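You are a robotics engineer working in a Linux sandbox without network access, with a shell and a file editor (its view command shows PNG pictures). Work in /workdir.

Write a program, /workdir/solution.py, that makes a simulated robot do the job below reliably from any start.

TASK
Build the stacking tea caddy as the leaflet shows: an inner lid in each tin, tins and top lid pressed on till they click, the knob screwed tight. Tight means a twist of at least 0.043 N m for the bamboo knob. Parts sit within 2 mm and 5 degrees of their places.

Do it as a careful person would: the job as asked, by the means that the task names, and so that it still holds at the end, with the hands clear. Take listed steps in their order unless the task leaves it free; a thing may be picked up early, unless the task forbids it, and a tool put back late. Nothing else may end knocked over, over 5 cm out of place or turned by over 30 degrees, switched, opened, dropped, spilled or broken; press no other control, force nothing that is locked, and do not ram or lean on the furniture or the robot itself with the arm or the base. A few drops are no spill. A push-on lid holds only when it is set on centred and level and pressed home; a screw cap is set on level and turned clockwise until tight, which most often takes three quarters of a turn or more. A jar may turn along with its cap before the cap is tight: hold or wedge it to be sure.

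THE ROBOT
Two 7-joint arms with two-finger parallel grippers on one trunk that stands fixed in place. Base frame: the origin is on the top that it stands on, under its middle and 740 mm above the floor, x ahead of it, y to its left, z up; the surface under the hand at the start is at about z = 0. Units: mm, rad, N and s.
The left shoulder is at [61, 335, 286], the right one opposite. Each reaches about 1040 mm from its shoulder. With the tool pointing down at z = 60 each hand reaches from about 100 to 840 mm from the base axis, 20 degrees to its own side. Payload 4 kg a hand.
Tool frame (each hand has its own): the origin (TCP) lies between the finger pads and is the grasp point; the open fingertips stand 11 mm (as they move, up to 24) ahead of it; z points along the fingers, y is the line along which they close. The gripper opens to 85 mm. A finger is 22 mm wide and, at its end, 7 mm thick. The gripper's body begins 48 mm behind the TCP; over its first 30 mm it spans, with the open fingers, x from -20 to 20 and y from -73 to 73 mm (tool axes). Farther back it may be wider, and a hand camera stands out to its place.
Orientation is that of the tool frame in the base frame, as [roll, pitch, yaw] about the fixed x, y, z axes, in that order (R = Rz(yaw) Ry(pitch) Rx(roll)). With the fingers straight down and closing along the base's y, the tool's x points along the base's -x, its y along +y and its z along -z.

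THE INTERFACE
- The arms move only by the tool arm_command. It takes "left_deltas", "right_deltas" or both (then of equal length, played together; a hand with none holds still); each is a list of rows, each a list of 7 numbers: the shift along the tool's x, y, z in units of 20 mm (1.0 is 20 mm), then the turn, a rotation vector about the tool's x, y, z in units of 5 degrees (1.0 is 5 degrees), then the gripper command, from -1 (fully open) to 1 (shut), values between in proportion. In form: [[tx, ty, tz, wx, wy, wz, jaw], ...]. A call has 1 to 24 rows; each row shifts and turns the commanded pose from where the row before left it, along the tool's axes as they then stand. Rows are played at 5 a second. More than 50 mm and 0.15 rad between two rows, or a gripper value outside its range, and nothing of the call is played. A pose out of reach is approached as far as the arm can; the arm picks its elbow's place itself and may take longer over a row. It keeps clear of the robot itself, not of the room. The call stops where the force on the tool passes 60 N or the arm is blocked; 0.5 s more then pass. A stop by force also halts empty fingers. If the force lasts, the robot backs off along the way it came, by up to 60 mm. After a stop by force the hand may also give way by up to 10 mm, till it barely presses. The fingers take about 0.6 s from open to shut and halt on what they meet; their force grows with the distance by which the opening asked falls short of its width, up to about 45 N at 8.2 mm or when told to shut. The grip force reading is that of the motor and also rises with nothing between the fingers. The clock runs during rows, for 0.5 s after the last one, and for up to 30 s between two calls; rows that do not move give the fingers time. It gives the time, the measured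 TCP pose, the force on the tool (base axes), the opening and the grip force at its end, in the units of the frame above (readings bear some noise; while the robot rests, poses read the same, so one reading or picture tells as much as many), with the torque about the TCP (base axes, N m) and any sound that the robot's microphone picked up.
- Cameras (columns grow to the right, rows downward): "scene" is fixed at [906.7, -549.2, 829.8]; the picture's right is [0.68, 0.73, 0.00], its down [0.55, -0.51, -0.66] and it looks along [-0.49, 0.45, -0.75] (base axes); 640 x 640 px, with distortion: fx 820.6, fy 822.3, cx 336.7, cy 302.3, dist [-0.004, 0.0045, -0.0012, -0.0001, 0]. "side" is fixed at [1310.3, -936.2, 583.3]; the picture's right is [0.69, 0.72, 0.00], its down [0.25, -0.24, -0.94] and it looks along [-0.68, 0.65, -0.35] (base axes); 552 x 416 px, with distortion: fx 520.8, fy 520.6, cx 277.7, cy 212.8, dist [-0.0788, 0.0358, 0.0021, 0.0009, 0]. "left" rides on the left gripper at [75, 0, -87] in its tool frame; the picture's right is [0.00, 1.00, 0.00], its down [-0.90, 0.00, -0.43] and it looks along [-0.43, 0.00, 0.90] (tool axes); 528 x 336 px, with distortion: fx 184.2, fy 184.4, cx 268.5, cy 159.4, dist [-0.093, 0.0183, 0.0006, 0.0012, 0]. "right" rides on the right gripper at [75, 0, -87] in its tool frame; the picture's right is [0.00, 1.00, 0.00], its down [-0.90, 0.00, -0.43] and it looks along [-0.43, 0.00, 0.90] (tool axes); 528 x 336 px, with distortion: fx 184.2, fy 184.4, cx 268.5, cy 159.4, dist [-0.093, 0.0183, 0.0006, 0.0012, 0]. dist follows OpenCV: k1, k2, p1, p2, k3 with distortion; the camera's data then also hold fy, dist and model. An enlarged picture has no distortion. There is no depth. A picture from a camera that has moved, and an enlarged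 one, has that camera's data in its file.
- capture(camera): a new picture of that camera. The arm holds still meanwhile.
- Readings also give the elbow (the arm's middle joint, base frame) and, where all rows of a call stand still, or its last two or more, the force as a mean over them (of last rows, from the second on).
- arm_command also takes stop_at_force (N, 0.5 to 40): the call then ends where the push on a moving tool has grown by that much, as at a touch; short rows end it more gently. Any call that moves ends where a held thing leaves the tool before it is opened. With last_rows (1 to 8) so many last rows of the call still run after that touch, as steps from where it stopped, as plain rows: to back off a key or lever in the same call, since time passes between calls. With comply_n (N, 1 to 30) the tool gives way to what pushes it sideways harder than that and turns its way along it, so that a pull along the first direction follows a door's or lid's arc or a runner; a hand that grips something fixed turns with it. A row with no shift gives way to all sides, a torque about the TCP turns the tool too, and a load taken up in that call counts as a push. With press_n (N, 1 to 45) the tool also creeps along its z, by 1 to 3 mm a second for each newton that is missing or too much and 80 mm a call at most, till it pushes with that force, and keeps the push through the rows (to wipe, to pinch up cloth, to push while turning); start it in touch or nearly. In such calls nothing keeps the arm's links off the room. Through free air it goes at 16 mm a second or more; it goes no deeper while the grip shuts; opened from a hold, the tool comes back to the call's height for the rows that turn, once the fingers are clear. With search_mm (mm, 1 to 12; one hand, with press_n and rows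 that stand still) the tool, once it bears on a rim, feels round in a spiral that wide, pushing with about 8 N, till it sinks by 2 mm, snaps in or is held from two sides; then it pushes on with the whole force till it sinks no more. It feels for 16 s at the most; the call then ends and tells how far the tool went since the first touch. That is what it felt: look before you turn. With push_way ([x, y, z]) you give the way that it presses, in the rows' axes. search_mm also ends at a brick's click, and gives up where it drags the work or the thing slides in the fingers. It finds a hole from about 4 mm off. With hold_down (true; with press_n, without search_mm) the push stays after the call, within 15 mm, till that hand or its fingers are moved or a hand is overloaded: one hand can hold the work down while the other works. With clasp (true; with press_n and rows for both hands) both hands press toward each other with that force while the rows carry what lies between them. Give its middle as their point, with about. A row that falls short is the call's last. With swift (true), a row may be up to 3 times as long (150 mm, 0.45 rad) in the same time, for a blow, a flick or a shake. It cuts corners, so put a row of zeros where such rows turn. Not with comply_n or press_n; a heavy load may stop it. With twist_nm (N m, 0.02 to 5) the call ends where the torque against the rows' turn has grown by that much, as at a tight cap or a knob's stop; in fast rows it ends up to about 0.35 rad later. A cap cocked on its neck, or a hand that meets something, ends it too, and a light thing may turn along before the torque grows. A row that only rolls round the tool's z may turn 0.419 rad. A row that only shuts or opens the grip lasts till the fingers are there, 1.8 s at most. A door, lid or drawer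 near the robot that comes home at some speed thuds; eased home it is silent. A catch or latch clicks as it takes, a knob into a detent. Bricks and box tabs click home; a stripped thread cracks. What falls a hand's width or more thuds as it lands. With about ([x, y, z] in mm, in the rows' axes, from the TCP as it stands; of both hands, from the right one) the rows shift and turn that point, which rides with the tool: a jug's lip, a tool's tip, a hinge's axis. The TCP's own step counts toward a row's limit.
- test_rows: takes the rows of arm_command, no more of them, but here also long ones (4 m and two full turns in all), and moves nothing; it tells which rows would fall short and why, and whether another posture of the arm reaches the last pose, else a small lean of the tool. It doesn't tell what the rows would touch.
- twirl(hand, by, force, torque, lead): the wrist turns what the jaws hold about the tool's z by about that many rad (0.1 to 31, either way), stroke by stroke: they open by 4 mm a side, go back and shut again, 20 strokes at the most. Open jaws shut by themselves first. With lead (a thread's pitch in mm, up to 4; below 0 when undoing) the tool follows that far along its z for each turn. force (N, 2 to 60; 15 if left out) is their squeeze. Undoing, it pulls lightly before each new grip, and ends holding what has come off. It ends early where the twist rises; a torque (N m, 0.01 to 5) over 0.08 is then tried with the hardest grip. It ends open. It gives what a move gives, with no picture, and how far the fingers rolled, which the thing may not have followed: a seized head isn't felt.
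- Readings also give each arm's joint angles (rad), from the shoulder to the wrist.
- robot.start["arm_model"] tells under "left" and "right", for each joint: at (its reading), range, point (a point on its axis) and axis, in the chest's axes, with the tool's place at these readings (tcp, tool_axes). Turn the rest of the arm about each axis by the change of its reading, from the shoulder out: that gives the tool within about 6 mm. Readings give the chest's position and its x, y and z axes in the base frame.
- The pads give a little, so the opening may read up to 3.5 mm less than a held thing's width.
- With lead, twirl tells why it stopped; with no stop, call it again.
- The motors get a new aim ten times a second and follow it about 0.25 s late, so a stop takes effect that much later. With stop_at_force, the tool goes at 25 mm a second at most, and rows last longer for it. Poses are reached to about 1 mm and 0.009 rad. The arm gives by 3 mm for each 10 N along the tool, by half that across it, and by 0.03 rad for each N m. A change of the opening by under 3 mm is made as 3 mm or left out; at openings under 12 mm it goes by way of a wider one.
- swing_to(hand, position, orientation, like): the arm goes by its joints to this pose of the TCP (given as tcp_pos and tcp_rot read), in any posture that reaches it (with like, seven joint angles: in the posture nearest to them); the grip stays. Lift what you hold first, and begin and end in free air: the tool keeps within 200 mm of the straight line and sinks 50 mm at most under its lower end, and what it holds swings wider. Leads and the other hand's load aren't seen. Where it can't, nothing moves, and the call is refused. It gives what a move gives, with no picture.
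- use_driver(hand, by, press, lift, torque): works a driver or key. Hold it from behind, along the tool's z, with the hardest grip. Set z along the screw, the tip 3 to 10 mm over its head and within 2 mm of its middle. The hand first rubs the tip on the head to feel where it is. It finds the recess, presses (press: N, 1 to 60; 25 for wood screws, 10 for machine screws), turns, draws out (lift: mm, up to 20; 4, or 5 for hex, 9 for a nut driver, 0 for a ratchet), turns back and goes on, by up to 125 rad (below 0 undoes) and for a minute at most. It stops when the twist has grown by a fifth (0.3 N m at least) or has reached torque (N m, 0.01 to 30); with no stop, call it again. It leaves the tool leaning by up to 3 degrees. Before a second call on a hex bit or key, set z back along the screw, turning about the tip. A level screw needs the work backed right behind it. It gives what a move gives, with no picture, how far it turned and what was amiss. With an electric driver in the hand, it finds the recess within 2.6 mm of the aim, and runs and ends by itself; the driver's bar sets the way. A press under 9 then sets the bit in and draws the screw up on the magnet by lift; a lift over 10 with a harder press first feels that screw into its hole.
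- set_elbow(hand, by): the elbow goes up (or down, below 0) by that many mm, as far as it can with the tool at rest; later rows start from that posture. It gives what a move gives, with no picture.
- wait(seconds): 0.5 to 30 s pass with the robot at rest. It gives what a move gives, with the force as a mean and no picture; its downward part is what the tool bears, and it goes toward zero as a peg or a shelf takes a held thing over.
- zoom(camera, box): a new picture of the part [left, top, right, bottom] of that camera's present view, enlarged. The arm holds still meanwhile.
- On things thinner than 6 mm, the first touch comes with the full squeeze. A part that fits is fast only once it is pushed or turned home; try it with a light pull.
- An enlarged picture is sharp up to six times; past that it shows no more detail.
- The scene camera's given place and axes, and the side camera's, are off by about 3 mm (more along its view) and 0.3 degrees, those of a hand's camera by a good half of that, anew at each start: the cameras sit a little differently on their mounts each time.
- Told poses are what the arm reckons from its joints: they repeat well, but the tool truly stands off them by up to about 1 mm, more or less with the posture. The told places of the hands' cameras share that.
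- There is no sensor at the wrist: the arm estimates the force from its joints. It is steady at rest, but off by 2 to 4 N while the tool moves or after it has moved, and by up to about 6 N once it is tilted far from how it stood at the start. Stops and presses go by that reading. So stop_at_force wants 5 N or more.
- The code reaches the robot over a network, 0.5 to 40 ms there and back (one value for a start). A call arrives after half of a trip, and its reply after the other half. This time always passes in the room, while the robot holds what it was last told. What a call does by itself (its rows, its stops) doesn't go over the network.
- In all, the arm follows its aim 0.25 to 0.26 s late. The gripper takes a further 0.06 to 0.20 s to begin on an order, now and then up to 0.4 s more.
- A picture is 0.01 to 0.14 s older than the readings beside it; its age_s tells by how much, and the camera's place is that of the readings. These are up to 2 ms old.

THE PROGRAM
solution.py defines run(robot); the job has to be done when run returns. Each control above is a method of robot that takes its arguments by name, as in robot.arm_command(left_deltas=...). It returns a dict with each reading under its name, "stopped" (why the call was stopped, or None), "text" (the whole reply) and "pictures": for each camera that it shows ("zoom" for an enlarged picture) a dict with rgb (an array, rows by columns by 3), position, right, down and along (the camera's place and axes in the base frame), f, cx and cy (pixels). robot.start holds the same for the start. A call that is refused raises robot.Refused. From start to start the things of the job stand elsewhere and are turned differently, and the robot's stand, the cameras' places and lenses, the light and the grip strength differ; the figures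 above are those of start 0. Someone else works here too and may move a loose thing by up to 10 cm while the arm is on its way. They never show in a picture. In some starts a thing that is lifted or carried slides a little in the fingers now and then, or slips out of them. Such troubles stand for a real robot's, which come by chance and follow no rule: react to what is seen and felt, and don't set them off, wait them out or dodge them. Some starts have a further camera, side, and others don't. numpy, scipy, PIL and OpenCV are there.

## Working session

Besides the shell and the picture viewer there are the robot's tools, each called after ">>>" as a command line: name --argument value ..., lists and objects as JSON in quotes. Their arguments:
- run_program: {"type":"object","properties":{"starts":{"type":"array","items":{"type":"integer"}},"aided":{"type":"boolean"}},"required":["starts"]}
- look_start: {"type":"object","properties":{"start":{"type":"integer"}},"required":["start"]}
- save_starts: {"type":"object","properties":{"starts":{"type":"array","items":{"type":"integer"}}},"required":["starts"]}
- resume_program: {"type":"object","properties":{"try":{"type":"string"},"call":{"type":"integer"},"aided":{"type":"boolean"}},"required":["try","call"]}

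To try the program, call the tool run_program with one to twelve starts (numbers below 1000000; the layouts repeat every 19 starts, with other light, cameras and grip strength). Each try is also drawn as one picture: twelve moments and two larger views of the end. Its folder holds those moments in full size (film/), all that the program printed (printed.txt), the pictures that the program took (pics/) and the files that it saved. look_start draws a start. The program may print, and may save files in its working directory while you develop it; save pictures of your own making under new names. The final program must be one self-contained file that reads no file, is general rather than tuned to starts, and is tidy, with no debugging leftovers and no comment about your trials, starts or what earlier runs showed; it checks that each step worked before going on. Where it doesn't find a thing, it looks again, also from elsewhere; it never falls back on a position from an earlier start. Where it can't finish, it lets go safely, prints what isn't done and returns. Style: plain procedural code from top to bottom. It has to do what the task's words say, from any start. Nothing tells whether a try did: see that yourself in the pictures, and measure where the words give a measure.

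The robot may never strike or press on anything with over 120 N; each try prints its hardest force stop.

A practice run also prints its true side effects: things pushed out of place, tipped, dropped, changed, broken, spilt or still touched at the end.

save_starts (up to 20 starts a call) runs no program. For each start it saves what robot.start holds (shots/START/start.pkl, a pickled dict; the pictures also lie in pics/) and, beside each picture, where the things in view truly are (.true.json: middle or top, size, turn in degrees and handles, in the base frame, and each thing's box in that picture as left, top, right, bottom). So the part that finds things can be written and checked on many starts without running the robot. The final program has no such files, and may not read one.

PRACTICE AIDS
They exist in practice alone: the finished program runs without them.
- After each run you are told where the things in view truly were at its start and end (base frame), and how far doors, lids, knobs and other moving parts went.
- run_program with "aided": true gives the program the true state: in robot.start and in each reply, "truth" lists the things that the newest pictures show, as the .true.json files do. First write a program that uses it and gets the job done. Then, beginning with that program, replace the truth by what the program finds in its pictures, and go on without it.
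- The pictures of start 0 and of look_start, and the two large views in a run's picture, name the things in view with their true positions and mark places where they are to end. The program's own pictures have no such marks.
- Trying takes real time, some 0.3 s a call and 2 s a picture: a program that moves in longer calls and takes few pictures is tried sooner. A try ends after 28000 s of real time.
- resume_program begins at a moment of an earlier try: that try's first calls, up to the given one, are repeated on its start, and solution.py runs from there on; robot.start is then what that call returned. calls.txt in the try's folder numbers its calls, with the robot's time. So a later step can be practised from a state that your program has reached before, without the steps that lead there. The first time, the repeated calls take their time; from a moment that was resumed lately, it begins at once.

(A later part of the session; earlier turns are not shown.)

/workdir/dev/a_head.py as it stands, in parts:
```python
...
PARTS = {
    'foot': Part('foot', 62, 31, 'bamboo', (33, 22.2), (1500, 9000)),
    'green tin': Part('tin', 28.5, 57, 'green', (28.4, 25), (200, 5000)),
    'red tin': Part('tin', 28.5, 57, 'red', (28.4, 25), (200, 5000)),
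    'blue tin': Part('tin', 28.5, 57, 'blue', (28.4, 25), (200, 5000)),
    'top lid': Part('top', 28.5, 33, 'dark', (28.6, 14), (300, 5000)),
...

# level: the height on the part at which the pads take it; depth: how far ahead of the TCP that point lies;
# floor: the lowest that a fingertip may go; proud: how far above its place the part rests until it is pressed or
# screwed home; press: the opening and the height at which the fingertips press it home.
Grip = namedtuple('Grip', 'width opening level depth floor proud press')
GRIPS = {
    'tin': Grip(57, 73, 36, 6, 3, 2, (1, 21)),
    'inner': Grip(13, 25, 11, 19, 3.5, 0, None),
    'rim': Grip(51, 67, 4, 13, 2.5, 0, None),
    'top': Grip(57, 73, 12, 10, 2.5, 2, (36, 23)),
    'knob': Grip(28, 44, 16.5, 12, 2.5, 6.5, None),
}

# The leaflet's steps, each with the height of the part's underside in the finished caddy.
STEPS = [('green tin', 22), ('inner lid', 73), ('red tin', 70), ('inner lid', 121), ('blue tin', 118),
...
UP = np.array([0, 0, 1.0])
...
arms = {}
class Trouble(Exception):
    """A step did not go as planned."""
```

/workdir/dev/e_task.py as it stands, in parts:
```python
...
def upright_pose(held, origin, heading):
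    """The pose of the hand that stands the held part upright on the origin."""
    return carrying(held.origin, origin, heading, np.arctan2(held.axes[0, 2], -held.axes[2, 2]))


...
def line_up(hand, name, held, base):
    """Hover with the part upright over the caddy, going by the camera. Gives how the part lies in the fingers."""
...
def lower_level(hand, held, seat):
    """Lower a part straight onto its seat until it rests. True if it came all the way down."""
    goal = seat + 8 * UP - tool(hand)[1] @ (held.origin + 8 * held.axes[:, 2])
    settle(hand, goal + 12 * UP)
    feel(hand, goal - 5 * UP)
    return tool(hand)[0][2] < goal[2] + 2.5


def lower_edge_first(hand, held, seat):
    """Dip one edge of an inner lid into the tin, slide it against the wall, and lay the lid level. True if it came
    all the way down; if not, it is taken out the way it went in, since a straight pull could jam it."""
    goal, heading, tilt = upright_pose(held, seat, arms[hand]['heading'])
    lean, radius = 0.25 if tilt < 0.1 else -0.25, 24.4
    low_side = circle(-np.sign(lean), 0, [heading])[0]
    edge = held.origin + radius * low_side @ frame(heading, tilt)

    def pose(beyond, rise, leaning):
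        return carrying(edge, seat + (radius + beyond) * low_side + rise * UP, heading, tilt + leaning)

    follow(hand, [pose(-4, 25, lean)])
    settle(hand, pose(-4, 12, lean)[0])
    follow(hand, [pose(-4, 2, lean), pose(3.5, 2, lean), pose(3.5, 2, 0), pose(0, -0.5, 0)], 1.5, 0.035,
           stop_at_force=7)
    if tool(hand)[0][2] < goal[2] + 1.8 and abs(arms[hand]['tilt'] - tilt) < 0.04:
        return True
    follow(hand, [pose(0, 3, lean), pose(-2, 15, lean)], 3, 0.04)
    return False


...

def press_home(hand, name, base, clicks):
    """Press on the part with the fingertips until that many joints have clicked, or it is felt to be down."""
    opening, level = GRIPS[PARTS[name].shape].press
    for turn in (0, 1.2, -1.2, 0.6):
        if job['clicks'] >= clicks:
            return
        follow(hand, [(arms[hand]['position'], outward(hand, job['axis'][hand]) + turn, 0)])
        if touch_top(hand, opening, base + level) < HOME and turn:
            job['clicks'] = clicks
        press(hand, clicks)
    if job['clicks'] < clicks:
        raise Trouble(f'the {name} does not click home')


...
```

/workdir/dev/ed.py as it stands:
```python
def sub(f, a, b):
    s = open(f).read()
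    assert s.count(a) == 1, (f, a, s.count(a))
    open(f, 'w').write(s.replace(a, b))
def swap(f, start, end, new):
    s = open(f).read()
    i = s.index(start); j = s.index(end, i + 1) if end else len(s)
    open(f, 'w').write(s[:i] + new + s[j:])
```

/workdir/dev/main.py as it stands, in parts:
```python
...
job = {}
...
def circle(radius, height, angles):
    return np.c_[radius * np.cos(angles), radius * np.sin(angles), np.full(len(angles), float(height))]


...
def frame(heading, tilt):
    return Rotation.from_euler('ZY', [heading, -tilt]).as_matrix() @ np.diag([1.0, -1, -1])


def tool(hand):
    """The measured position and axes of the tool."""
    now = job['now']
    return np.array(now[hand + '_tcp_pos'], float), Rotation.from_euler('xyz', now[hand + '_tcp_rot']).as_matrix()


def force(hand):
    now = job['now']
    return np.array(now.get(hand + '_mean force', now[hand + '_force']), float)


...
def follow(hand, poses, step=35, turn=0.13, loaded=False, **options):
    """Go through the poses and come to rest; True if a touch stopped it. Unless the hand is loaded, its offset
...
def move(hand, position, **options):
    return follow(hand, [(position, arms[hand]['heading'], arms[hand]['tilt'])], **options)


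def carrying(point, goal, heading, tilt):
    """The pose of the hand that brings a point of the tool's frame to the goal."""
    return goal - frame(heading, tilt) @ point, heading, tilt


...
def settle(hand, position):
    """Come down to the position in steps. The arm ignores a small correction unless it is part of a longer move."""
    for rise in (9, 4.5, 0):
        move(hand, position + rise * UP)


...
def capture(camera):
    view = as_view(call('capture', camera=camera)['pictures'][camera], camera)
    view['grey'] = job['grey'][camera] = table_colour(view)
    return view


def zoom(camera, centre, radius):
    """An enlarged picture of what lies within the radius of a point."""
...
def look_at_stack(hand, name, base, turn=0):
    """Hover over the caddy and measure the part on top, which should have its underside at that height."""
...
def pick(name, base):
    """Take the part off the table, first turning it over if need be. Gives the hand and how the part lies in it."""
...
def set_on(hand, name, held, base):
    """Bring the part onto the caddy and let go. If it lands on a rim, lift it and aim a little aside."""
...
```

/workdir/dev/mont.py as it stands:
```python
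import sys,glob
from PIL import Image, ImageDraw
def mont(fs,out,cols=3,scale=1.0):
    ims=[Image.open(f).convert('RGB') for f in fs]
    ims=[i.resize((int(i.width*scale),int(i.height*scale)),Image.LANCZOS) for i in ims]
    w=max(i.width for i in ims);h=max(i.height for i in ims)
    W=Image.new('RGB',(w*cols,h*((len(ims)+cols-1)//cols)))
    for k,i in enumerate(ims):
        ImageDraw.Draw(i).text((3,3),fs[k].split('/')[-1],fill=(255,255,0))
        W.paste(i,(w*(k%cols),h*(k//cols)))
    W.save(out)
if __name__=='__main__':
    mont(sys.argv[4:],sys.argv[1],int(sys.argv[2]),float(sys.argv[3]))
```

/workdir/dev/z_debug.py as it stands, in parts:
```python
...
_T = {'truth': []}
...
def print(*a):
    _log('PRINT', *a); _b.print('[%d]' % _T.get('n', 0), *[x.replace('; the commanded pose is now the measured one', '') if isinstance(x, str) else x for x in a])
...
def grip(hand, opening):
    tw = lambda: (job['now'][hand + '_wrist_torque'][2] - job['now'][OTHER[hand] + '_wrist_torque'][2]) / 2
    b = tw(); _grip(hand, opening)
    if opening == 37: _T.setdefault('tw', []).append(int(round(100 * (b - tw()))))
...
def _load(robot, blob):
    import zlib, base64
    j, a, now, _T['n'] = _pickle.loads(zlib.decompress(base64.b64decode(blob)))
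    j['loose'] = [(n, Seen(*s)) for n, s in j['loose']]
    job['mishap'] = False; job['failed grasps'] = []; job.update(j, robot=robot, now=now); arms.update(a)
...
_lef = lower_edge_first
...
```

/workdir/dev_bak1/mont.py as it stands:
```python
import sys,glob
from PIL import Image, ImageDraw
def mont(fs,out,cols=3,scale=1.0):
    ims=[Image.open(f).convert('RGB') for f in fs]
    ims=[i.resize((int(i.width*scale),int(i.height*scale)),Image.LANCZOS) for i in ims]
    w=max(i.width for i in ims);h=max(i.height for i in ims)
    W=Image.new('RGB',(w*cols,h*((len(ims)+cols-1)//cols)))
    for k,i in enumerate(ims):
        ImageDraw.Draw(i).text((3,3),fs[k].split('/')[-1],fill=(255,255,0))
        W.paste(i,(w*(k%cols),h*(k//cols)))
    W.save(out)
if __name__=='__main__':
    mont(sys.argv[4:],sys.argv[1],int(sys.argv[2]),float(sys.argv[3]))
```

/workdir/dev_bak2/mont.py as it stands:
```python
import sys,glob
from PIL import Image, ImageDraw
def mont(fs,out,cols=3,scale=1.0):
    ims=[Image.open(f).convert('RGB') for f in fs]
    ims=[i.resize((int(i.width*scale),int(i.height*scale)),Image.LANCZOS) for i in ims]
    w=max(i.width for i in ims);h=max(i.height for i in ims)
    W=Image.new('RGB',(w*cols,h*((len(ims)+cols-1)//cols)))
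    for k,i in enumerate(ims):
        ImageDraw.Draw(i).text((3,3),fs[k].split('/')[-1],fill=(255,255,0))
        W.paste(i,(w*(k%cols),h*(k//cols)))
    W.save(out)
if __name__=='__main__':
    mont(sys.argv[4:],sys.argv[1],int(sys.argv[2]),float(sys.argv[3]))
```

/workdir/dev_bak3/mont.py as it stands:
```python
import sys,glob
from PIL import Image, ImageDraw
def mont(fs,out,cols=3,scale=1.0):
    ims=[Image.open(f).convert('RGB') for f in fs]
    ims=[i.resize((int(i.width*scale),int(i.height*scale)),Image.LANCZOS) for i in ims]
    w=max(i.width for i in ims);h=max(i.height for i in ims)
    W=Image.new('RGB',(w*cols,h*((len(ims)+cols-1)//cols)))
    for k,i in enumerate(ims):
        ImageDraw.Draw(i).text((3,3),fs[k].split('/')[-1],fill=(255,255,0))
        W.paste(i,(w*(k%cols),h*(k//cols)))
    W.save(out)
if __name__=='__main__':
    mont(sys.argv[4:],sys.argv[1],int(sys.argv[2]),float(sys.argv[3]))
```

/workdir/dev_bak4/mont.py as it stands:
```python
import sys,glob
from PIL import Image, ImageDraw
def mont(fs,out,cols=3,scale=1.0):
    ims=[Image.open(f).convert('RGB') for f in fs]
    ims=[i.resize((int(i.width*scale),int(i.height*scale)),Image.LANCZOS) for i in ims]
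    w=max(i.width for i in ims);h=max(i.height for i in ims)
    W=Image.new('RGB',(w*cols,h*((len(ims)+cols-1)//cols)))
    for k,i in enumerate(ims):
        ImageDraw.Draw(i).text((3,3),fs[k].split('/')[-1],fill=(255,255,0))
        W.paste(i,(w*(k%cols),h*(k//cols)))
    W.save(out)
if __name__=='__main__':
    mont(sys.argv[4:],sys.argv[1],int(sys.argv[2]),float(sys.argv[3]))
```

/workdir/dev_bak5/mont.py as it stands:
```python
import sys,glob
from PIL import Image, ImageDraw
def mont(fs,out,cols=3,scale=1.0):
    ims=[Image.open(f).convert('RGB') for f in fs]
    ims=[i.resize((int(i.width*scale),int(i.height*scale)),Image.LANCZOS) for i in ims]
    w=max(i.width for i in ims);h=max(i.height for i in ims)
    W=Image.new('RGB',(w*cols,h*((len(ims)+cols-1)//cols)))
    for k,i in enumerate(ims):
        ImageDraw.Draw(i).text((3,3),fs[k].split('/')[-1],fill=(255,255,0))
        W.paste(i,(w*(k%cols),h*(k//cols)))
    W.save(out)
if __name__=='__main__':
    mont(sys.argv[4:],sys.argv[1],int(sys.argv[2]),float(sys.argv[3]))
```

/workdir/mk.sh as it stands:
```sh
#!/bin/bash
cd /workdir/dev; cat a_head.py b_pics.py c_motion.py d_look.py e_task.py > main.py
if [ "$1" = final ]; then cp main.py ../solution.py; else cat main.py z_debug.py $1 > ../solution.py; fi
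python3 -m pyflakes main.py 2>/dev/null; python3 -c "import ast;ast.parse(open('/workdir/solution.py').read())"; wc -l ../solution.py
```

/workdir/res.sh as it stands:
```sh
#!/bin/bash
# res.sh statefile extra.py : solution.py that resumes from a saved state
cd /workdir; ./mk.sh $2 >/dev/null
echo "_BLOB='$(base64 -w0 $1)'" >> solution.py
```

```bash
cd /workdir; sed -n '/GRASP green/,$p' runs/064_start2019/log.txt | cut -c1-170 | head -60; ls runs/064_start2019/pics | grep -v json | tail -14 | tr '\n' ' '
```

```text
[44 106] GRASP green tin left [762.3  79.5  41.9] turn 0 tilt 10 
[49 116]   held green tin m 0.53 moved [-0.3 -0.7  0. ] pitch 0.1 w 56.4 
[53 121]   feel True [ 0.1 -0.1  4.3] F [-0.7  0.6  2.9]
[56 124]   stack left green tin m 0.55 [520.9 -50.1  -1.3] tilt 0.3  J [-0.3  0.2  1.2]
[62 132]   feel True [0.8 0.1 6. ] F [-0.4 -1.1  1.8]
[62 132]   TOUCH 1 43 proud 2.0
[72 144]   !! heard: snap
[74 148]   press steps 10 clicks 1 z 113.8 w 0.0
[77 150]   stack left green tin m 0.56 [520.8 -50.   -0.6] tilt 0.3  J [-0.3  0.2  1.2]
[79 158]   swing left [-0.351, 0.0, 0.424, 1.597, -0.002, 1.546, 0.014]
[83 167]   stack right green tin m 0.58 [520.2 -50.7  -1.2] tilt 0.3  J [ 0.1 -0.1  1. ]
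[85 170]   see inner lid m 0.61 [ 609.  -176.4    8.2] tilt 0.0 
[85 170] GRASP inner lid right [ 609.  -176.4   30. ] turn 0 tilt 0 
[90 179]   held inner lid m 0.51 moved [-0.1  0.1 -0. ] pitch 0.5 w 12.7 
[95 189]   EDGE True short 0.6 F [-1.9 -2.4  2.4] False
[99 193]   stack right inner lid m 0.61 [519.9 -50.6   0.2] tilt 2.5  J [ 0.1 -0.1  1. ]
[101 196]   see red tin m 0.59 [ 360.3 -182.    28.5] tilt 0.0 
[101 196] GRASP red tin right [ 360.3 -182.    42. ] turn 0 tilt 0 
[106 205]   held red tin m 0.50 moved [-0.2  0.4  0. ] pitch -0.3 w 56.8 
[110 210]   feel True [0.1 0.3 9.5] F [ 0.  -0.1  1. ]
[112 212]   held red tin m 0.51 moved [-0.1  0.4  0. ] pitch 0.3 w 56.8 
[116 217]   feel True [ 0.3  0.3 10.9] F [ 1.  -0.9 -0.4]
[118 219]   held red tin m 0.50 moved [-1.3 -0.2 -0. ] pitch 2.6 w 56.8 
[120 221]   held red tin m 0.49 moved [ 0.1 -0.3  0. ] pitch 0.1 w 56.8 
[124 226]   feel True [0.2 0.1 5.4] F [ 0.1 -1.5  1.7]
[127 229]   stack right red tin m 0.61 [517.2 -50.8  -1.2] tilt 2.6  J [ 0.1 -0.1  1.1]
[133 237]   feel True [ 0.3 -0.2  7.1] F [ 0.9 -2.   1.2]
[133 237]   TOUCH 1 91 proud 3.1
[150 259]   press steps 15 clicks 1 z 162.2 w 0.0
[156 268]   feel True [0.6 0.6 6.6] F [0.9 0.2 2.6]
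[156 268]   TOUCH 1 91 proud 2.6
[173 289]   press steps 15 clicks 1 z 162.1 w 0.0
[179 300]   feel True [0.8 0.4 6.4] F [ 2.3 -0.7  1. ]
[179 300]   TOUCH 1 91 proud 2.4
[196 322]   press steps 15 clicks 1 z 161.5 w 0.0
[202 332]   feel True [0.4 0.7 6.1] F [-0.9  0.   1.5]
[202 332]   TOUCH 1 91 proud 2.1
[217 349]   !! heard: snap
[218 352] PRINT heard: pop
[218 352]   !! heard: pop
[219 353]   press steps 15 clicks 1 z 161.3 w 0.0
[219 353] PRINT Stopped: the red tin does not click home. Not done: put on the red tin, put on the inner lid, put on the blue tin, put on the inner lid, put on the top li
[222 361]   swing right [-0.157, -0.009, 0.607, 1.6, 0.007, 1.546, 0.005]
[223 363] END twists 0 clicks 1 cpu 22
[223 363] PRINT strokes 0 odd None None
058_zoom.png 064_zoom.png 072_zoom.png 097_zoom.png 105_zoom.png 107_zoom.png 113_zoom.png 123_zoom.png 125_zoom.png 131_zoom.png 138_zoom.png 144_zoom.png 146_zoom.png 154_zoom.png 
```

```bash
cd /workdir; grep -h -A1 "EDGE" runs/064_*/log.txt | grep -v "^--" | sed 's/ J \[.*//' | paste - - | sed 's/  */ /g' | cut -c1-170
```

```text
[87 167] EDGE True short 0.5 F [-1.9 1.1 4.2] False	[91 171] stack left inner lid m 0.66 [468.1 -48.2 -1.9] tilt 0.5 
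[136 237] EDGE True short 0.8 F [-0.7 -0.2 2.1] False	[140 240] stack left inner lid m 0.65 [467.7 -48. -1.9] tilt 0.6 
[186 320] EDGE True short 1.3 F [-1.3 -1.2 4. ] False	[190 324] stack right inner lid m 0.58 [467. -51.5 -1.8] tilt 1.4 
[91 166] EDGE True short -0.1 F [-0.6 -1.4 -0.8] False	[95 170] stack right inner lid m 0.64 [469.5 -49.2 0.1] tilt 2.0 
[139 236] EDGE True short 0.2 F [-1.9 -1.8 2.4] False	[143 240] stack right inner lid m 0.64 [469.3 -49.8 0.4] tilt 2.2 
[203 352] EDGE True short 0.2 F [-1.6 -1.4 1.9] False	[207 356] stack right inner lid m 0.64 [467.4 -51.1 -1.5] tilt 1.7 
[84 166] EDGE True short 0.3 F [0. 1.3 4.4] False	[88 170] stack left inner lid m 0.64 [468.5 -49.3 -2.1] tilt 0.1 
[131 232] EDGE True short 0.2 F [0.4 3.7 3.2] False	[135 236] stack left inner lid m 0.63 [467.4 -48.8 -2.4] tilt 0.4 
[180 305] EDGE True short 0.2 F [0.4 1.4 5.3] False	[184 308] stack left inner lid m 0.61 [467.9 -49. -2.1] tilt 0.2 
[80 153] EDGE True short -0.1 F [-0.9 -0.3 -0.3] False	[84 157] stack right inner lid m 0.64 [519.4 -50.8 0. ] tilt 1.1 
[129 224] EDGE True short 0.5 F [-1.4 -0.2 2.7] False	[133 227] stack right inner lid m 0.65 [518.9 -51.2 -0.6] tilt 1.5 
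[179 302] EDGE True short 0.3 F [ 0.2 -0.6 3.3] False	[183 306] stack right inner lid m 0.64 [518.2 -50.7 0.3] tilt 1.9 
[88 173] EDGE True short 0.3 F [-1.5 -1.4 2.6] False	[92 177] stack left inner lid m 0.65 [428.1 50.3 -0.9] tilt 1.1 
[135 240] EDGE True short 0.2 F [-0.9 -1. 2.1] False	[139 244] stack left inner lid m 0.66 [428.7 50.6 -1.1] tilt 1.0 
[190 329] EDGE True short 0.5 F [ 1.1 -1.1 0.7] False	[194 333] stack right inner lid m 0.60 [428.9 49.9 0.2] tilt 0.2 
[95 189] EDGE True short 0.6 F [-1.9 -2.4 2.4] False	[99 193] stack right inner lid m 0.61 [519.9 -50.6 0.2] tilt 2.5 
[81 150] EDGE True short -0.0 F [-1. -2.6 1.7] False	[85 154] stack right inner lid m 0.64 [ 419.4 -100.1 0.4] tilt 1.5 
[163 287] EDGE True short 0.4 F [0.5 1.6 0.7] False	[167 291] stack left inner lid m 0.68 [418.1 -97.3 -1.8] tilt 0.2 
[229 396] EDGE True short 0.1 F [-0.1 0.9 1.4] False	[233 400] stack left inner lid m 0.69 [417.7 -98.4 -1.8] tilt 0.3 
[87 172] EDGE True short 0.4 F [-1.5 -2.3 3.4] False	[91 176] stack left inner lid m 0.56 [468.1 -50.8 2.9] tilt 29.1 
[104 203] EDGE True short -0.1 F [0.4 0.3 1.2] False	[108 206] stack left inner lid m 0.68 [468.7 -49.3 -1.9] tilt 0.7 
[158 280] EDGE True short -0.4 F [-0.4 -1.8 2. ] False	[162 284] stack left inner lid m 0.66 [468.3 -48.5 -2. ] tilt 0.3 
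[214 372] EDGE True short -0.3 F [-1.3 -0.4 1.1] False	[218 376] stack right inner lid m 0.63 [469.3 -49.3 -0.2] tilt 2.2 
[102 192] EDGE True short 0.0 F [0.2 0.1 3.4] False	[106 196] stack left inner lid m 0.58 [247.3 31.9 -1.5] tilt 0.7 
[147 258] EDGE True short 0.3 F [1.5 0.7 0. ] False	[151 262] stack left inner lid m 0.61 [246.9 31.5 -1.6] tilt 1.1 
[204 355] EDGE True short 0.7 F [2.1 0. 3.1] False	[208 359] stack left inner lid m 0.62 [247.3 31.4 -0.4] tilt 2.9 
[81 158] EDGE True short 0.1 F [-2. -2.2 2.1] False	[85 162] stack right inner lid m 0.65 [ 519.1 -101.5 -0. ] tilt 0.9 
[150 263] EDGE True short 0.4 F [-1.4 -2.8 -0.7] False	[154 267] stack right inner lid m 0.62 [ 519.2 -101.7 1.1] tilt 1.7 
[199 337] EDGE True short 0.3 F [-2.6 -2.2 1.4] False	[203 340] stack right inner lid m 0.62 [ 518.9 -101.2 1.2] tilt 1.5 
```

```bash
cd /workdir; p=runs/064_start2019/pics; python3 dev/mont.py /tmp/m.png 3 0.62 $p/123_zoom.png $p/113_zoom.png $p/154_zoom.png $(ls runs/064_start2017/pics/*zoom.png | sed -n 22,24p); python3 -c "
from PIL import Image; print(Image.open('/tmp/m.png').size)"; ls runs/064_start2019/*.bin; sed -n 88,101p runs/064_start2019/calls.txt
```

```text
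(981, 414)
runs/064_start2019/state_36_green_tin22.bin
runs/064_start2019/state_77_inner_lid73.bin
runs/064_start2019/state_99_red_tin70.bin
88 176.1 s arm_command
89 179.3 s arm_command
90 179.3 s zoom
91 180.8 s arm_command
92 181.9 s arm_command
93 183.1 s arm_command
94 184.2 s arm_command
95 189.4 s arm_command
96 190.3 s arm_command
97 191.8 s arm_command
98 193.0 s arm_command
99 193.0 s zoom
100 196.0 s arm_command
101 196.1 s zoom
```

View /tmp/m.png

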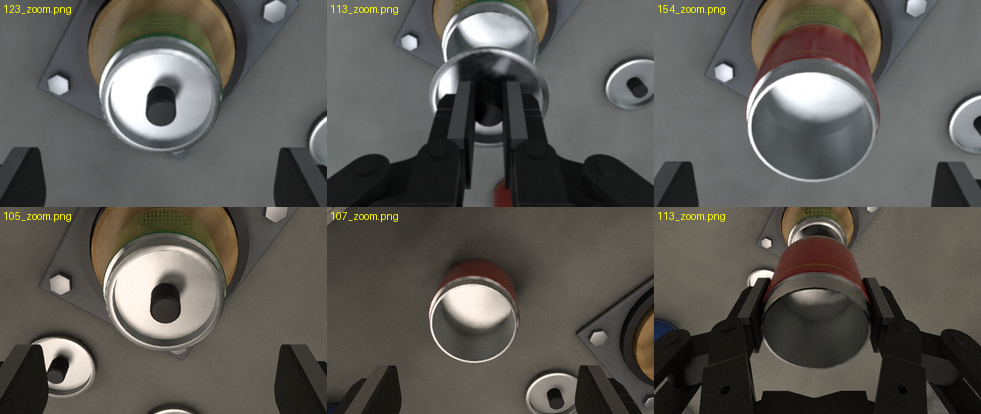

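```bash
cd /workdir/dev; cat > x13.py <<'E'
def run(robot):
    _load(robot, _BLOB)
    job['now'] = robot.start
    def show(tag):
        capture('scene'); print(tag, [(t['name'][:5], t['centre'], t['tilt']) for t in _T['truth'] if abs(t['centre'][0] - 520) < 10 and abs(t['centre'][1] + 50) < 10])
    show('start')
    for turn in (0, 1.2, -1.2, 0):
        s = look_at_stack('right', 'inner lid', 73, turn); print(turn, s.match, np.degrees(s.axes[:2, 2]))
    _l = lower_level
    def ll(*a):
        r = _l(*a); show('lower %s' % r); return r
    globals()['lower_level'] = ll
    hand, held = pick('red tin', 70)
    set_on(hand, 'red tin', held, 70)
    show('end')
E
cd ..; ./res.sh runs/064_start2019/state_99_red_tin70.bin x13.py
```

```text
(no output)
```

>>> resume_program --try "runs/064_start2019" --call 99 --aided true

```text
start 2019: the program ran to its end; ended at 240 s after 37 calls; force stops 0; side effects: none; picture: runs/065_start2019/film.png
truly, at the start (base frame, mm): inner lid middle [529.0, -192.0, 8.0], turned -3.0 degrees; inner lid middle [396.0, 93.0, 8.0], turned -39.0 degrees; inner lid middle [608.0, -177.0, 8.0], turned -110.0 degrees; green stacking tin middle [763.0, 79.0, 29.0], turned 12.0 degrees; red stacking tin middle [360.0, -182.0, 29.0], turned -42.0 degrees; blue stacking tin middle [525.0, 88.0, 29.0], turned -136.0 degrees; top lid middle [721.0, -170.0, 17.0], turned 3.0 degrees; bamboo knob middle [671.0, -36.0, 13.0], turned 20.0 degrees; bamboo caddy foot middle [520.0, -50.0, 19.0], turned 0.0 degrees; leaflet middle [442.0, 298.0, 133.0], turned -2.0 degrees
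truly, at the end (base frame, mm): inner lid middle [529.0, -192.0, 8.0], turned -3.0 degrees; inner lid middle [396.0, 93.0, 8.0], turned -39.0 degrees; inner lid middle [519.0, -50.0, 81.0], turned -95.0 degrees; green stacking tin middle [519.0, -51.0, 51.0], turned -7.0 degrees; red stacking tin middle [519.0, -51.0, 100.0], turned -37.0 degrees; blue stacking tin middle [525.0, 88.0, 29.0], turned -136.0 degrees; top lid middle [721.0, -170.0, 17.0], turned 3.0 degrees; bamboo knob middle [671.0, -36.0, 13.0], turned 20.0 degrees; bamboo caddy foot middle [519.0, -51.0, 19.0], turned 1.0 degrees; leaflet middle [442.0, 298.0, 133.0], turned -2.0 degrees
[100] start [('inner', [519.0, -51.0, 81.0], 0), ('green', [519.0, -51.0, 51.0], 0), ('bambo', [519.0, -51.0, 19.0], 0)]
[102] 0 0.6099885746172403 [-1.9 -0.6]
[104] 1.2 0.5552397385634088 [0.1 0.6]
[106] -1.2 0.5945811702350295 [ 0.3 -0.8]
[108] 0 0.6096588648835386 [-2.2 -0.7]
[120] lower False [('inner', [519.0, -51.0, 81.0], 0), ('green', [519.0, -51.0, 51.0], 0), ('red s', [520.0, -51.0, 105.0], 0), ('bambo', [519.0, -51.0, 19.0], 0)]
[127] lower False [('inner', [519.0, -51.0, 81.0], 0), ('green', [520.0, -51.0, 51.0], 0), ('red s', [520.0, -51.0, 106.0], 0), ('bambo', [520.0, -51.0, 19.0], 0)]
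[134] lower True [('inner', [519.0, -50.0, 81.0], 0), ('green', [519.0, -51.0, 51.0], 0), ('red s', [519.0, -51.0, 100.0], 0), ('bambo', [519.0, -51.0, 19.0], 0)]
[136] end [('inner', [519.0, -50.0, 81.0], 0), ('green', [519.0, -51.0, 51.0], 0), ('red s', [519.0, -51.0, 100.0], 0), ('bambo', [519.0, -51.0, 19.0], 0)]
```

```bash
cd /workdir; cat > dev/t12.py <<'E'
import sys, re, glob
for f in sorted(sum([glob.glob('/workdir/runs/%s_*/log.txt' % r) for r in sys.argv[1:]], [])):
    out = []; name = None; held = False
    for l in open(f):
        m = re.search(r'GRASP (.*?) (left|right) .* turn (-?\d+) tilt (-?\d+)', l)
        if m: name = m.group(1); out.append('| %s%s%s' % (name[0].upper(), m.group(2)[0], '' if m.group(4) == '0' else 't' + m.group(4))) if name != 'inner lid' else None
        if ' held ' in l: held = True
        m = re.search(r'feel (True|False) \[(.*?)\]', l)
        if m and held and name != 'inner lid': out.append('%.1f' % (float(m.group(2).split()[2]) - 5)); held = False
        if 'EDGE' in l: held = False
        m = re.search(r'TOUCH .* proud (.*)', l)
        if m: out.append('p' + m.group(1))
    print(f.split('/')[-2][4:], *out)
E
python3 dev/t12.py 064 053; cd dev; cat > x14.py <<'E'
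def run(robot):
    _load(robot, _BLOB)
    job['now'] = robot.start
    capture('scene'); capture('right'); print([(t['name'][:5], t['centre'], t['tilt']) for t in _T['truth'] if abs(t['centre'][0] - 520) < 10 and abs(t['centre'][1] + 50) < 10])
E
cd ..; ./res.sh runs/064_start2019/state_99_red_tin70.bin x14.py
```

```text
start1000 | Gr -0.8 p2.4 | Rr -0.2 p2.0 | Br -0.4 p2.4 | Tr | Tr -0.7 p1.7 | Kr 0.0 p1.0
start1001 | Grt10 -0.6 p2.0 | Rr -0.5 p2.0 | Br -0.6 p2.2 | Tr -0.5 p1.8 | Kr -0.2 p0.6
start1002 | Gr -0.9 p2.1 | Rl 3.3 -1.0 p1.9 | Br -0.7 p2.2 | Tl 0.1 p1.6 | Klt-15 3.4 1.1 p0.8
start1003 | Gr -0.7 p2.1 | Rr -0.5 p2.3 | Bl 7.4 -0.9 p2.4 | Tl -0.5 p2.0 | Kr 0.3 p0.9
start1004 | Gr -0.8 p2.2 | Rl -0.4 p2.3 | Blt10 -0.1 p2.4 | Tl -0.5 p1.8 | Kl 0.0 p0.8
start1005 | Gr -0.8 p2.6 | Rr -0.7 p2.8 | Br -0.9 p3.0 | Trt31 -1.7 p2.3 | Kr -0.4 p1.2
start13 | Grt10 -0.6 p1.6 | Rr -0.6 p1.7 | Br -1.2 p1.5 | Tr 6.7 -0.4 p1.3 | Kr -0.1 p0.2
start18 | Gr
start2014 | Gr -0.6 p2.1 | Rl -0.4 p2.5 | Br -0.9 p1.9 | Tr -0.2 p1.4 | Kr -0.2 p0.4
start2015 | Gr -0.5 p2.3 | Rr -0.5 p2.5 | Bl -0.5 p2.3 | Tr -0.3 p2.1 | Kr -0.3 p1.1
start2016 | Glt10 -0.5 p2.1 | Rl -0.4 p2.0 | Bl -0.4 p2.1 | Tl -0.5 p1.8 | Kl 0.0 p0.8
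start2017 | Gr -0.4 p2.4 | Rr -0.6 p2.2 | Br -0.7 p2.5 | Tr -0.6 p1.9 | Krt10 -0.6 p1.0
start2018 | Gl -0.7 p2.2 | Rl -0.5 p2.2 | Br -0.5 p2.4 | Tr -0.3 p1.7 | Kr 0.0 p0.8
start2019 | Glt10 -0.7 p2.0 | Rr 4.5 5.9 0.4 p3.1 p2.6 p2.4 p2.1
start2020 | Grt10 -0.7 p2.2 | Rr | Rlt-25 -1.2 p1.9 | Bl 8.3 9.1 -1.1 p2.1 | Tr -0.4 p1.8 | Kl -0.1 p0.7
start2021 | Glt10 0.3 p2.4 | Rl 10.3 1.8 p2.1 | Bl -0.6 p2.4 | Tl -0.4 p1.8 | Kl -0.4 p1.0
start2022 | Gr | Gl -0.7 p2.3 | Rl -0.1 p2.0 | Br -0.7 p2.7 | Tl -0.6 p1.8 | Kl 0.3 p0.9
start2023 | Grt31 -0.5 p2.1 | Rr | Rr -0.6 p2.3 | Br -0.5 p2.2 | Trt10 -0.3 p1.9 | Klt10 0.5 p0.8
```

>>> resume_program --try "runs/064_start2019" --call 127 --aided true

```text
start 2019: the program ran to its end; ended at 229 s after 2 calls; force stops 0; side effects: none; picture: runs/066_start2019/film.png
truly, at the start (base frame, mm): inner lid middle [529.0, -192.0, 8.0], turned -3.0 degrees; inner lid middle [396.0, 93.0, 8.0], turned -39.0 degrees; inner lid middle [608.0, -177.0, 8.0], turned -110.0 degrees; green stacking tin middle [763.0, 79.0, 29.0], turned 12.0 degrees; red stacking tin middle [360.0, -182.0, 29.0], turned -42.0 degrees; blue stacking tin middle [525.0, 88.0, 29.0], turned -136.0 degrees; top lid middle [721.0, -170.0, 17.0], turned 3.0 degrees; bamboo knob middle [671.0, -36.0, 13.0], turned 20.0 degrees; bamboo caddy foot middle [520.0, -50.0, 19.0], turned 0.0 degrees; leaflet middle [442.0, 298.0, 133.0], turned -2.0 degrees
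truly, at the end (base frame, mm): inner lid middle [529.0, -192.0, 8.0], turned -3.0 degrees; inner lid middle [396.0, 93.0, 8.0], turned -39.0 degrees; inner lid middle [519.0, -50.0, 84.0], turned -95.0 degrees; green stacking tin middle [519.0, -51.0, 51.0], turned -8.0 degrees; red stacking tin middle [518.0, -51.0, 101.0], turned -37.0 degrees; blue stacking tin middle [525.0, 88.0, 29.0], turned -136.0 degrees; top lid middle [721.0, -170.0, 17.0], turned 3.0 degrees; bamboo knob middle [671.0, -36.0, 13.0], turned 20.0 degrees; bamboo caddy foot middle [519.0, -51.0, 19.0], turned 0.0 degrees; leaflet middle [442.0, 298.0, 133.0], turned -2.0 degrees
[101] [('inner', [519.0, -50.0, 84.0], 8), ('green', [519.0, -51.0, 51.0], 0), ('red s', [518.0, -51.0, 101.0], 3), ('bambo', [519.0, -51.0, 19.0], 0)]
```

```bash
cd /workdir/dev; python3 - <<'E'
from ed import *
swap('e_task.py', 'def lower_edge_first(', 'def press_home(', '''def lower_edge_first(hand, held, seat, radius, way, dip):
    """Tilt a part, dip its low edge past the rim to a height over the seat, slide it against the tin's wall, and
    lay the part level. way is 1 for a plug, which slides outward, and -1 for a skirt. True if it came all the way
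    down; if not, it is taken back the way it came, since a straight pull could jam it."""
    goal, heading, tilt = upright_pose(held, seat, arms[hand]['heading'])
    lean = 0.25 if tilt < 0.1 else -0.25
    low_side = circle(-np.sign(lean), 0, [heading])[0]
    edge = held.origin + radius * low_side @ frame(heading, tilt)

    def pose(slide, rise, leaning):
        return carrying(edge, seat + (radius + way * slide) * low_side + rise * UP, heading, tilt + leaning)

    follow(hand, [pose(-4, dip + 23, lean)])
    settle(hand, pose(-4, dip + 10, lean)[0])
    follow(hand, [pose(-4, dip, lean), pose(3.5, dip, lean), pose(3.5, dip, 0), pose(0, -0.5, 0)], 1.5, 0.035,
           stop_at_force=7)
    if tool(hand)[0][2] < goal[2] + 1.8 and abs(arms[hand]['tilt'] - tilt) < 0.04:
        return True
    follow(hand, [pose(0, dip + 1, lean), pose(-2, dip + 13, lean)], 3, 0.04)
    return False


def set_on(hand, name, held, base):
    """Bring the part onto the caddy and let go. If it lands on a rim, lift it and aim a little aside. The foot and
    the knob's stud are chamfered, so what goes on them is lowered level."""
    how = GRIPS[PARTS[name].shape]
    for aside in [np.zeros(3), *circle(1.1, 0, np.radians([0, 180, 60, 240, 120, 300])),
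                  *circle(2.2, 0, np.radians(np.arange(0, 360, 40)))]:
        held = line_up(hand, name, held, base)
        seat = job['axis'][hand] + UP * (base + how.proud) + aside
        if job['last'][0] in ('foot', 'top lid'):
            down = lower_level(hand, held, seat)
        else:
            down = lower_edge_first(hand, held, seat, *how.entry)
        if down:
            grip(hand, how.opening)
            arms[hand]['taken from'] = None
            return
    raise Trouble(f'the {name} does not go on')


''')
swap('a_head.py', "# level: the height on the part", "# The leaflet's steps", '''# level: the height on the part at which the pads take it; depth: how far ahead of the TCP that point lies;
# floor: the lowest that a fingertip may go; proud: how far above its place the part rests until it is pressed or
# screwed home; entry: see lower_edge_first; press: the opening and the height at which the fingertips press it home.
Grip = namedtuple('Grip', 'width opening level depth floor proud entry press')
GRIPS = {
    'tin': Grip(57, 73, 36, 6, 3, 2, (26.4, -1, 5), (1, 21)),
    'inner': Grip(13, 25, 11, 19, 3.5, 0, (24.4, 1, 2), None),
    'rim': Grip(51, 67, 4, 13, 2.5, 0, None, None),
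    'top': Grip(57, 73, 12, 10, 2.5, 2, (26.6, -1, 5), (36, 23)),
    'knob': Grip(28, 44, 16.5, 12, 2.5, 6.5, None, None),
}

''')
sub('z_debug.py', "def lower_edge_first(hand, held, seat):\n    r = _lef(hand, held, seat)", "def lower_edge_first(hand, held, seat, *a):\n    r = _lef(hand, held, seat, *a)")
E
cat > x15.py <<'E'
def run(robot):
    _load(robot, _BLOB)
    job['now'] = robot.start
    def show(tag):
        capture('scene'); capture('right'); print(tag, [(t['name'][:5], t['centre'], t['tilt']) for t in _T['truth'] if np.linalg.norm(np.array(t['centre'][:2]) - job['axis']['right'][:2]) < 12])
    hand, held = pick('red tin', 70)
    for e in [(0, 0), (2, 0), (0, 2), (-2, 0), (0, -2), (1.5, 1.5), (-1.5, -1.5), (0, 3), (3, 0)]:
        held = line_up(hand, 'red tin', held, 70)
        h = arms[hand]['heading']
        seat = job['axis'][hand] + UP * 72 + e[0] * circle(1, 0, [h])[0] + e[1] * circle(1, 0, [h + np.pi / 2])[0]
        r = lower_edge_first(hand, held, seat, *GRIPS['tin'].entry)
        show('%s %s' % (e, r))
        if r: move(hand, arms[hand]['position'] + 14 * UP, step=2)
    show('end')
E
cd ..; ./res.sh runs/064_start2019/state_99_red_tin70.bin x15.py
```

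```text
(no output)
```

>>> resume_program --try "runs/064_start2019" --call 99 --aided true

```text
start 2019: the program ran to its end; ended at 349 s after 108 calls; force stops 0; side effects: caddy red is still touched; picture: runs/067_start2019/film.png
truly, at the start (base frame, mm): inner lid middle [529.0, -192.0, 8.0], turned -3.0 degrees; inner lid middle [396.0, 93.0, 8.0], turned -39.0 degrees; inner lid middle [608.0, -177.0, 8.0], turned -110.0 degrees; green stacking tin middle [763.0, 79.0, 29.0], turned 12.0 degrees; red stacking tin middle [360.0, -182.0, 29.0], turned -42.0 degrees; blue stacking tin middle [525.0, 88.0, 29.0], turned -136.0 degrees; top lid middle [721.0, -170.0, 17.0], turned 3.0 degrees; bamboo knob middle [671.0, -36.0, 13.0], turned 20.0 degrees; bamboo caddy foot middle [520.0, -50.0, 19.0], turned 0.0 degrees; leaflet middle [442.0, 298.0, 133.0], turned -2.0 degrees
truly, at the end (base frame, mm): inner lid middle [529.0, -192.0, 8.0], turned -3.0 degrees; inner lid middle [396.0, 93.0, 8.0], turned -39.0 degrees; inner lid middle [521.0, -49.0, 83.0], turned -85.0 degrees; green stacking tin middle [521.0, -49.0, 51.0], turned -8.0 degrees; red stacking tin middle [522.0, -48.0, 114.0], turned -37.0 degrees; blue stacking tin middle [525.0, 88.0, 29.0], turned -136.0 degrees; top lid middle [721.0, -170.0, 17.0], turned 3.0 degrees; bamboo knob middle [671.0, -36.0, 13.0], turned 20.0 degrees; bamboo caddy foot middle [521.0, -49.0, 19.0], turned 0.0 degrees; leaflet middle [442.0, 298.0, 133.0], turned -2.0 degrees
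[115] (0, 0) False [('inner', [516.0, -53.0, 104.0], 12), ('green', [519.0, -51.0, 51.0], 0), ('red s', [511.0, -56.0, 124.0], 14), ('bambo', [519.0, -51.0, 19.0], 0)]
[126] (2, 0) False [('inner', [517.0, -53.0, 103.0], 13), ('green', [520.0, -51.0, 51.0], 0), ('red s', [513.0, -55.0, 123.0], 13), ('bambo', [520.0, -51.0, 19.0], 0)]
[136] (0, 2) True [('inner', [518.0, -49.0, 83.0], 25), ('green', [519.0, -49.0, 51.0], 0), ('red s', [519.0, -49.0, 101.0], 0), ('bambo', [519.0, -49.0, 19.0], 0)]
[147] (-2, 0) True [('inner', [518.0, -51.0, 83.0], 24), ('green', [518.0, -51.0, 51.0], 1), ('red s', [518.0, -51.0, 102.0], 0), ('bambo', [519.0, -51.0, 19.0], 1)]
[158] (0, -2) True [('inner', [520.0, -52.0, 83.0], 25), ('green', [520.0, -51.0, 51.0], 0), ('red s', [520.0, -52.0, 101.0], 0), ('bambo', [520.0, -51.0, 19.0], 0)]
[169] (1.5, 1.5) True [('inner', [520.0, -49.0, 83.0], 24), ('green', [520.0, -49.0, 51.0], 0), ('red s', [520.0, -49.0, 101.0], 2), ('bambo', [520.0, -49.0, 19.0], 0)]
[182] (-1.5, -1.5) True [('inner', [519.0, -52.0, 83.0], 21), ('green', [519.0, -52.0, 51.0], 0), ('red s', [519.0, -52.0, 101.0], 0), ('bambo', [519.0, -51.0, 19.0], 0)]
[193] (0, 3) True [('inner', [518.0, -49.0, 83.0], 21), ('green', [518.0, -49.0, 51.0], 1), ('red s', [518.0, -48.0, 102.0], 1), ('bambo', [519.0, -49.0, 19.0], 1)]
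[204] (3, 0) True [('inner', [521.0, -50.0, 82.0], 21), ('green', [521.0, -49.0, 51.0], 0), ('red s', [522.0, -49.0, 101.0], 1), ('bambo', [521.0, -49.0, 19.0], 0)]
[207] end [('inner', [521.0, -49.0, 83.0], 25), ('green', [521.0, -49.0, 51.0], 0), ('red s', [522.0, -48.0, 114.0], 1), ('bambo', [521.0, -49.0, 19.0], 0)]
```

```bash
cd /workdir; d=$(ls -d runs/*_start2019 | tail -1); grep  "EDGE\|held" $d/log.txt | cut -c1-120
```

```text
[106 205]   held red tin m 0.50 moved [0.2 0.3 0. ] pitch -0.2 w 56.8 err [1.1 0.4 0.4] tilt 0
[113 220]   EDGE False short 23.0 F [ 1.3  0.6 -1.3] False
[117 222]   held red tin m 0.52 moved [-0.4  0.  -0. ] pitch 0.2 w 56.8 err [0.9 0.4 0.2] tilt 0
[124 237]   EDGE False short 22.6 F [ 2.  -0.6 -1.7] False
[128 239]   held red tin m 0.52 moved [-0.2 -0.2 -0. ] pitch 0.8 w 56.8 err [1.  0.2 0.1] tilt 1
[134 250]   EDGE True short 1.0 F [ 2.2 -1.2  3.2] False
[139 254]   held red tin m 0.50 moved [-0.2  0.2  0. ] pitch 0.4 w 56.8 err [ 0.5 -0.1  0.4] tilt 0
[145 266]   EDGE True short 1.2 F [4.8 2.7 3.2] False
[150 270]   held red tin m 0.51 moved [0.3 0.1 0. ] pitch -0.0 w 56.8 err [ 0.6  0.3 -0.1] tilt 0
[156 282]   EDGE True short 1.1 F [2.5 2.2 1.7] False
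[161 286]   held red tin m 0.50 moved [-0.5 -0.1  0. ] pitch 0.3 w 56.8 err [ 0.2 -0.2 -0.4] tilt 0
[167 298]   EDGE True short 0.6 F [0.7 1.2 1.7] False
[172 302]   held red tin m 0.50 moved [-0.7 -0.1 -0. ] pitch 2.1 w 56.8 err [0.7 0.4 0.3] tilt 2
[174 304]   held red tin m 0.50 moved [-0.3  0.3 -0. ] pitch 0.1 w 56.8 err [0.4 0.1 0.2] tilt 0
[180 315]   EDGE True short 0.3 F [3.  2.3 1.6] False
[185 319]   held red tin m 0.49 moved [-0.4 -0.  -0. ] pitch 0.3 w 56.8 err [0.4 0.3 0.3] tilt 0
[191 331]   EDGE True short 0.8 F [-0.2  0.3  0.4] False
[196 335]   held red tin m 0.53 moved [-0.6 -0.2  0. ] pitch 1.2 w 56.8 err [ 0.9  0.2 -0.7] tilt 1
[202 346]   EDGE True short -0.0 F [-0.9 -0.2  2.9] False
```

```bash
cd /workdir/dev; cat > x15.py <<'E'
def run(robot):
    _load(robot, _BLOB)
    job['now'] = robot.start
    def show(tag):
        zoom('side', np.array([520, -50, 90.]), 45); print(tag, 'F', force(hand), [(t['name'][:5], t['centre'], t['tilt']) for t in _T['truth'] if np.linalg.norm(np.array(t['centre'][:2]) - job['axis']['right'][:2]) < 22 and 'foot' not in t['name']])
    hand, held = pick('red tin', 70)
    held = line_up(hand, 'red tin', held, 70)
    seat = job['axis'][hand] + UP * 72
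    radius, way, dip = GRIPS['tin'].entry
    goal, heading, tilt = upright_pose(held, seat, arms[hand]['heading'])
    lean = 0.25
    low_side = circle(-np.sign(lean), 0, [heading])[0]
    edge = held.origin + radius * low_side @ frame(heading, tilt)
    def pose(slide, rise, leaning):
        return carrying(edge, seat + (radius + way * slide) * low_side + rise * UP, heading, tilt + leaning)
    print(seat, low_side)
    follow(hand, [pose(-4, dip + 23, lean)])
    settle(hand, pose(-4, dip + 10, lean)[0])
    for p in [(-4, dip, lean), (0, dip, lean), (3.5, dip, lean), (3.5, dip, .17), (3.5, dip, .1), (3.5, dip, .05), (3.5, dip, 0), (0, -0.5, 0)]:
        r = follow(hand, [pose(*p)], 1.5, 0.035, loaded=True)
        show('%s %s' % (p, tool(hand)[0] - pose(*p)[0]))
E
cd ..; ./res.sh runs/064_start2019/state_99_red_tin70.bin x15.py
```

```text
(no output)
```

>>> resume_program --try "runs/064_start2019" --call 99 --aided true

```text
start 2019: the program ran to its end; ended at 223 s after 27 calls; force stops 0; side effects: caddy red is still touched; picture: runs/068_start2019/film.png
truly, at the start (base frame, mm): inner lid middle [529.0, -192.0, 8.0], turned -3.0 degrees; inner lid middle [396.0, 93.0, 8.0], turned -39.0 degrees; inner lid middle [608.0, -177.0, 8.0], turned -110.0 degrees; green stacking tin middle [763.0, 79.0, 29.0], turned 12.0 degrees; red stacking tin middle [360.0, -182.0, 29.0], turned -42.0 degrees; blue stacking tin middle [525.0, 88.0, 29.0], turned -136.0 degrees; top lid middle [721.0, -170.0, 17.0], turned 3.0 degrees; bamboo knob middle [671.0, -36.0, 13.0], turned 20.0 degrees; bamboo caddy foot middle [520.0, -50.0, 19.0], turned 0.0 degrees; leaflet middle [442.0, 298.0, 133.0], turned -2.0 degrees
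truly, at the end (base frame, mm): inner lid middle [529.0, -192.0, 8.0], turned -3.0 degrees; inner lid middle [396.0, 93.0, 8.0], turned -39.0 degrees; inner lid middle [522.0, -50.0, 81.0], turned -94.0 degrees; green stacking tin middle [521.0, -50.0, 51.0], turned -8.0 degrees; red stacking tin middle [521.0, -50.0, 104.0], turned -37.0 degrees; blue stacking tin middle [525.0, 88.0, 29.0], turned -136.0 degrees; top lid middle [721.0, -170.0, 17.0], turned 3.0 degrees; bamboo knob middle [671.0, -36.0, 13.0], turned 20.0 degrees; bamboo caddy foot middle [521.0, -50.0, 19.0], turned 0.0 degrees; leaflet middle [442.0, 298.0, 133.0], turned -2.0 degrees
[106] [519.8 -50.7  72. ] [-0.9 -0.5  0. ]
[112] (-4, 5, 0.25) [ 0.4  0.1 -0.3] F [ 1.2 -0.4  1.3] [('inner', [519.0, -51.0, 81.0], 0), ('green', [519.0, -51.0, 51.0], 0), ('red s', [509.0, -57.0, 111.0], 14)]
[114] (0, 5, 0.25) [ 0.3 -0.4 -0.6] F [ 0.1 -1.2  0.7] [('inner', [519.0, -51.0, 81.0], 0), ('green', [519.0, -51.0, 51.0], 0), ('red s', [513.0, -55.0, 110.0], 14)]
[116] (3.5, 5, 0.25) [-0.6 -0.  -0.6] F [ 0.5 -1.4  0.5] [('inner', [521.0, -49.0, 81.0], 0), ('green', [521.0, -49.0, 51.0], 0), ('red s', [515.0, -53.0, 110.0], 14)]
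[118] (3.5, 5, 0.17) [-0.6 -0.2 -0.6] F [ 1.  -2.3  1.7] [('inner', [522.0, -50.0, 81.0], 0), ('green', [521.0, -49.0, 51.0], 0), ('red s', [517.0, -52.0, 109.0], 10)]
[120] (3.5, 5, 0.1) [-0.5 -0.1 -0. ] F [ 0.8 -1.2  0.9] [('inner', [522.0, -50.0, 81.0], 0), ('green', [521.0, -50.0, 51.0], 0), ('red s', [519.0, -50.0, 108.0], 5)]
[122] (3.5, 5, 0.05) [-0.3 -0.5 -0.4] F [ 0.9 -1.2  0.8] [('inner', [522.0, -50.0, 81.0], 0), ('green', [521.0, -50.0, 51.0], 0), ('red s', [521.0, -50.0, 106.0], 2)]
[124] (3.5, 5, 0) [ 0.1 -0.4 -0.5] F [ 1.3 -1.5  0.5] [('inner', [522.0, -50.0, 82.0], 0), ('green', [522.0, -50.0, 51.0], 0), ('red s', [522.0, -49.0, 105.0], 1)]
[126] (0, -0.5, 0) [1.7 1.2 4. ] F [ 2.6 -1.   5.9] [('inner', [522.0, -50.0, 81.0], 0), ('green', [521.0, -50.0, 51.0], 0), ('red s', [521.0, -50.0, 104.0], 0)]
```

```bash
cd /workdir; d=$(ls -d runs/*_start2019 | tail -1); python3 dev/mont.py /tmp/m.png 4 0.55 $(ls $d/pics/*zoom.png | tail -8)
```

```text
(no output)
```

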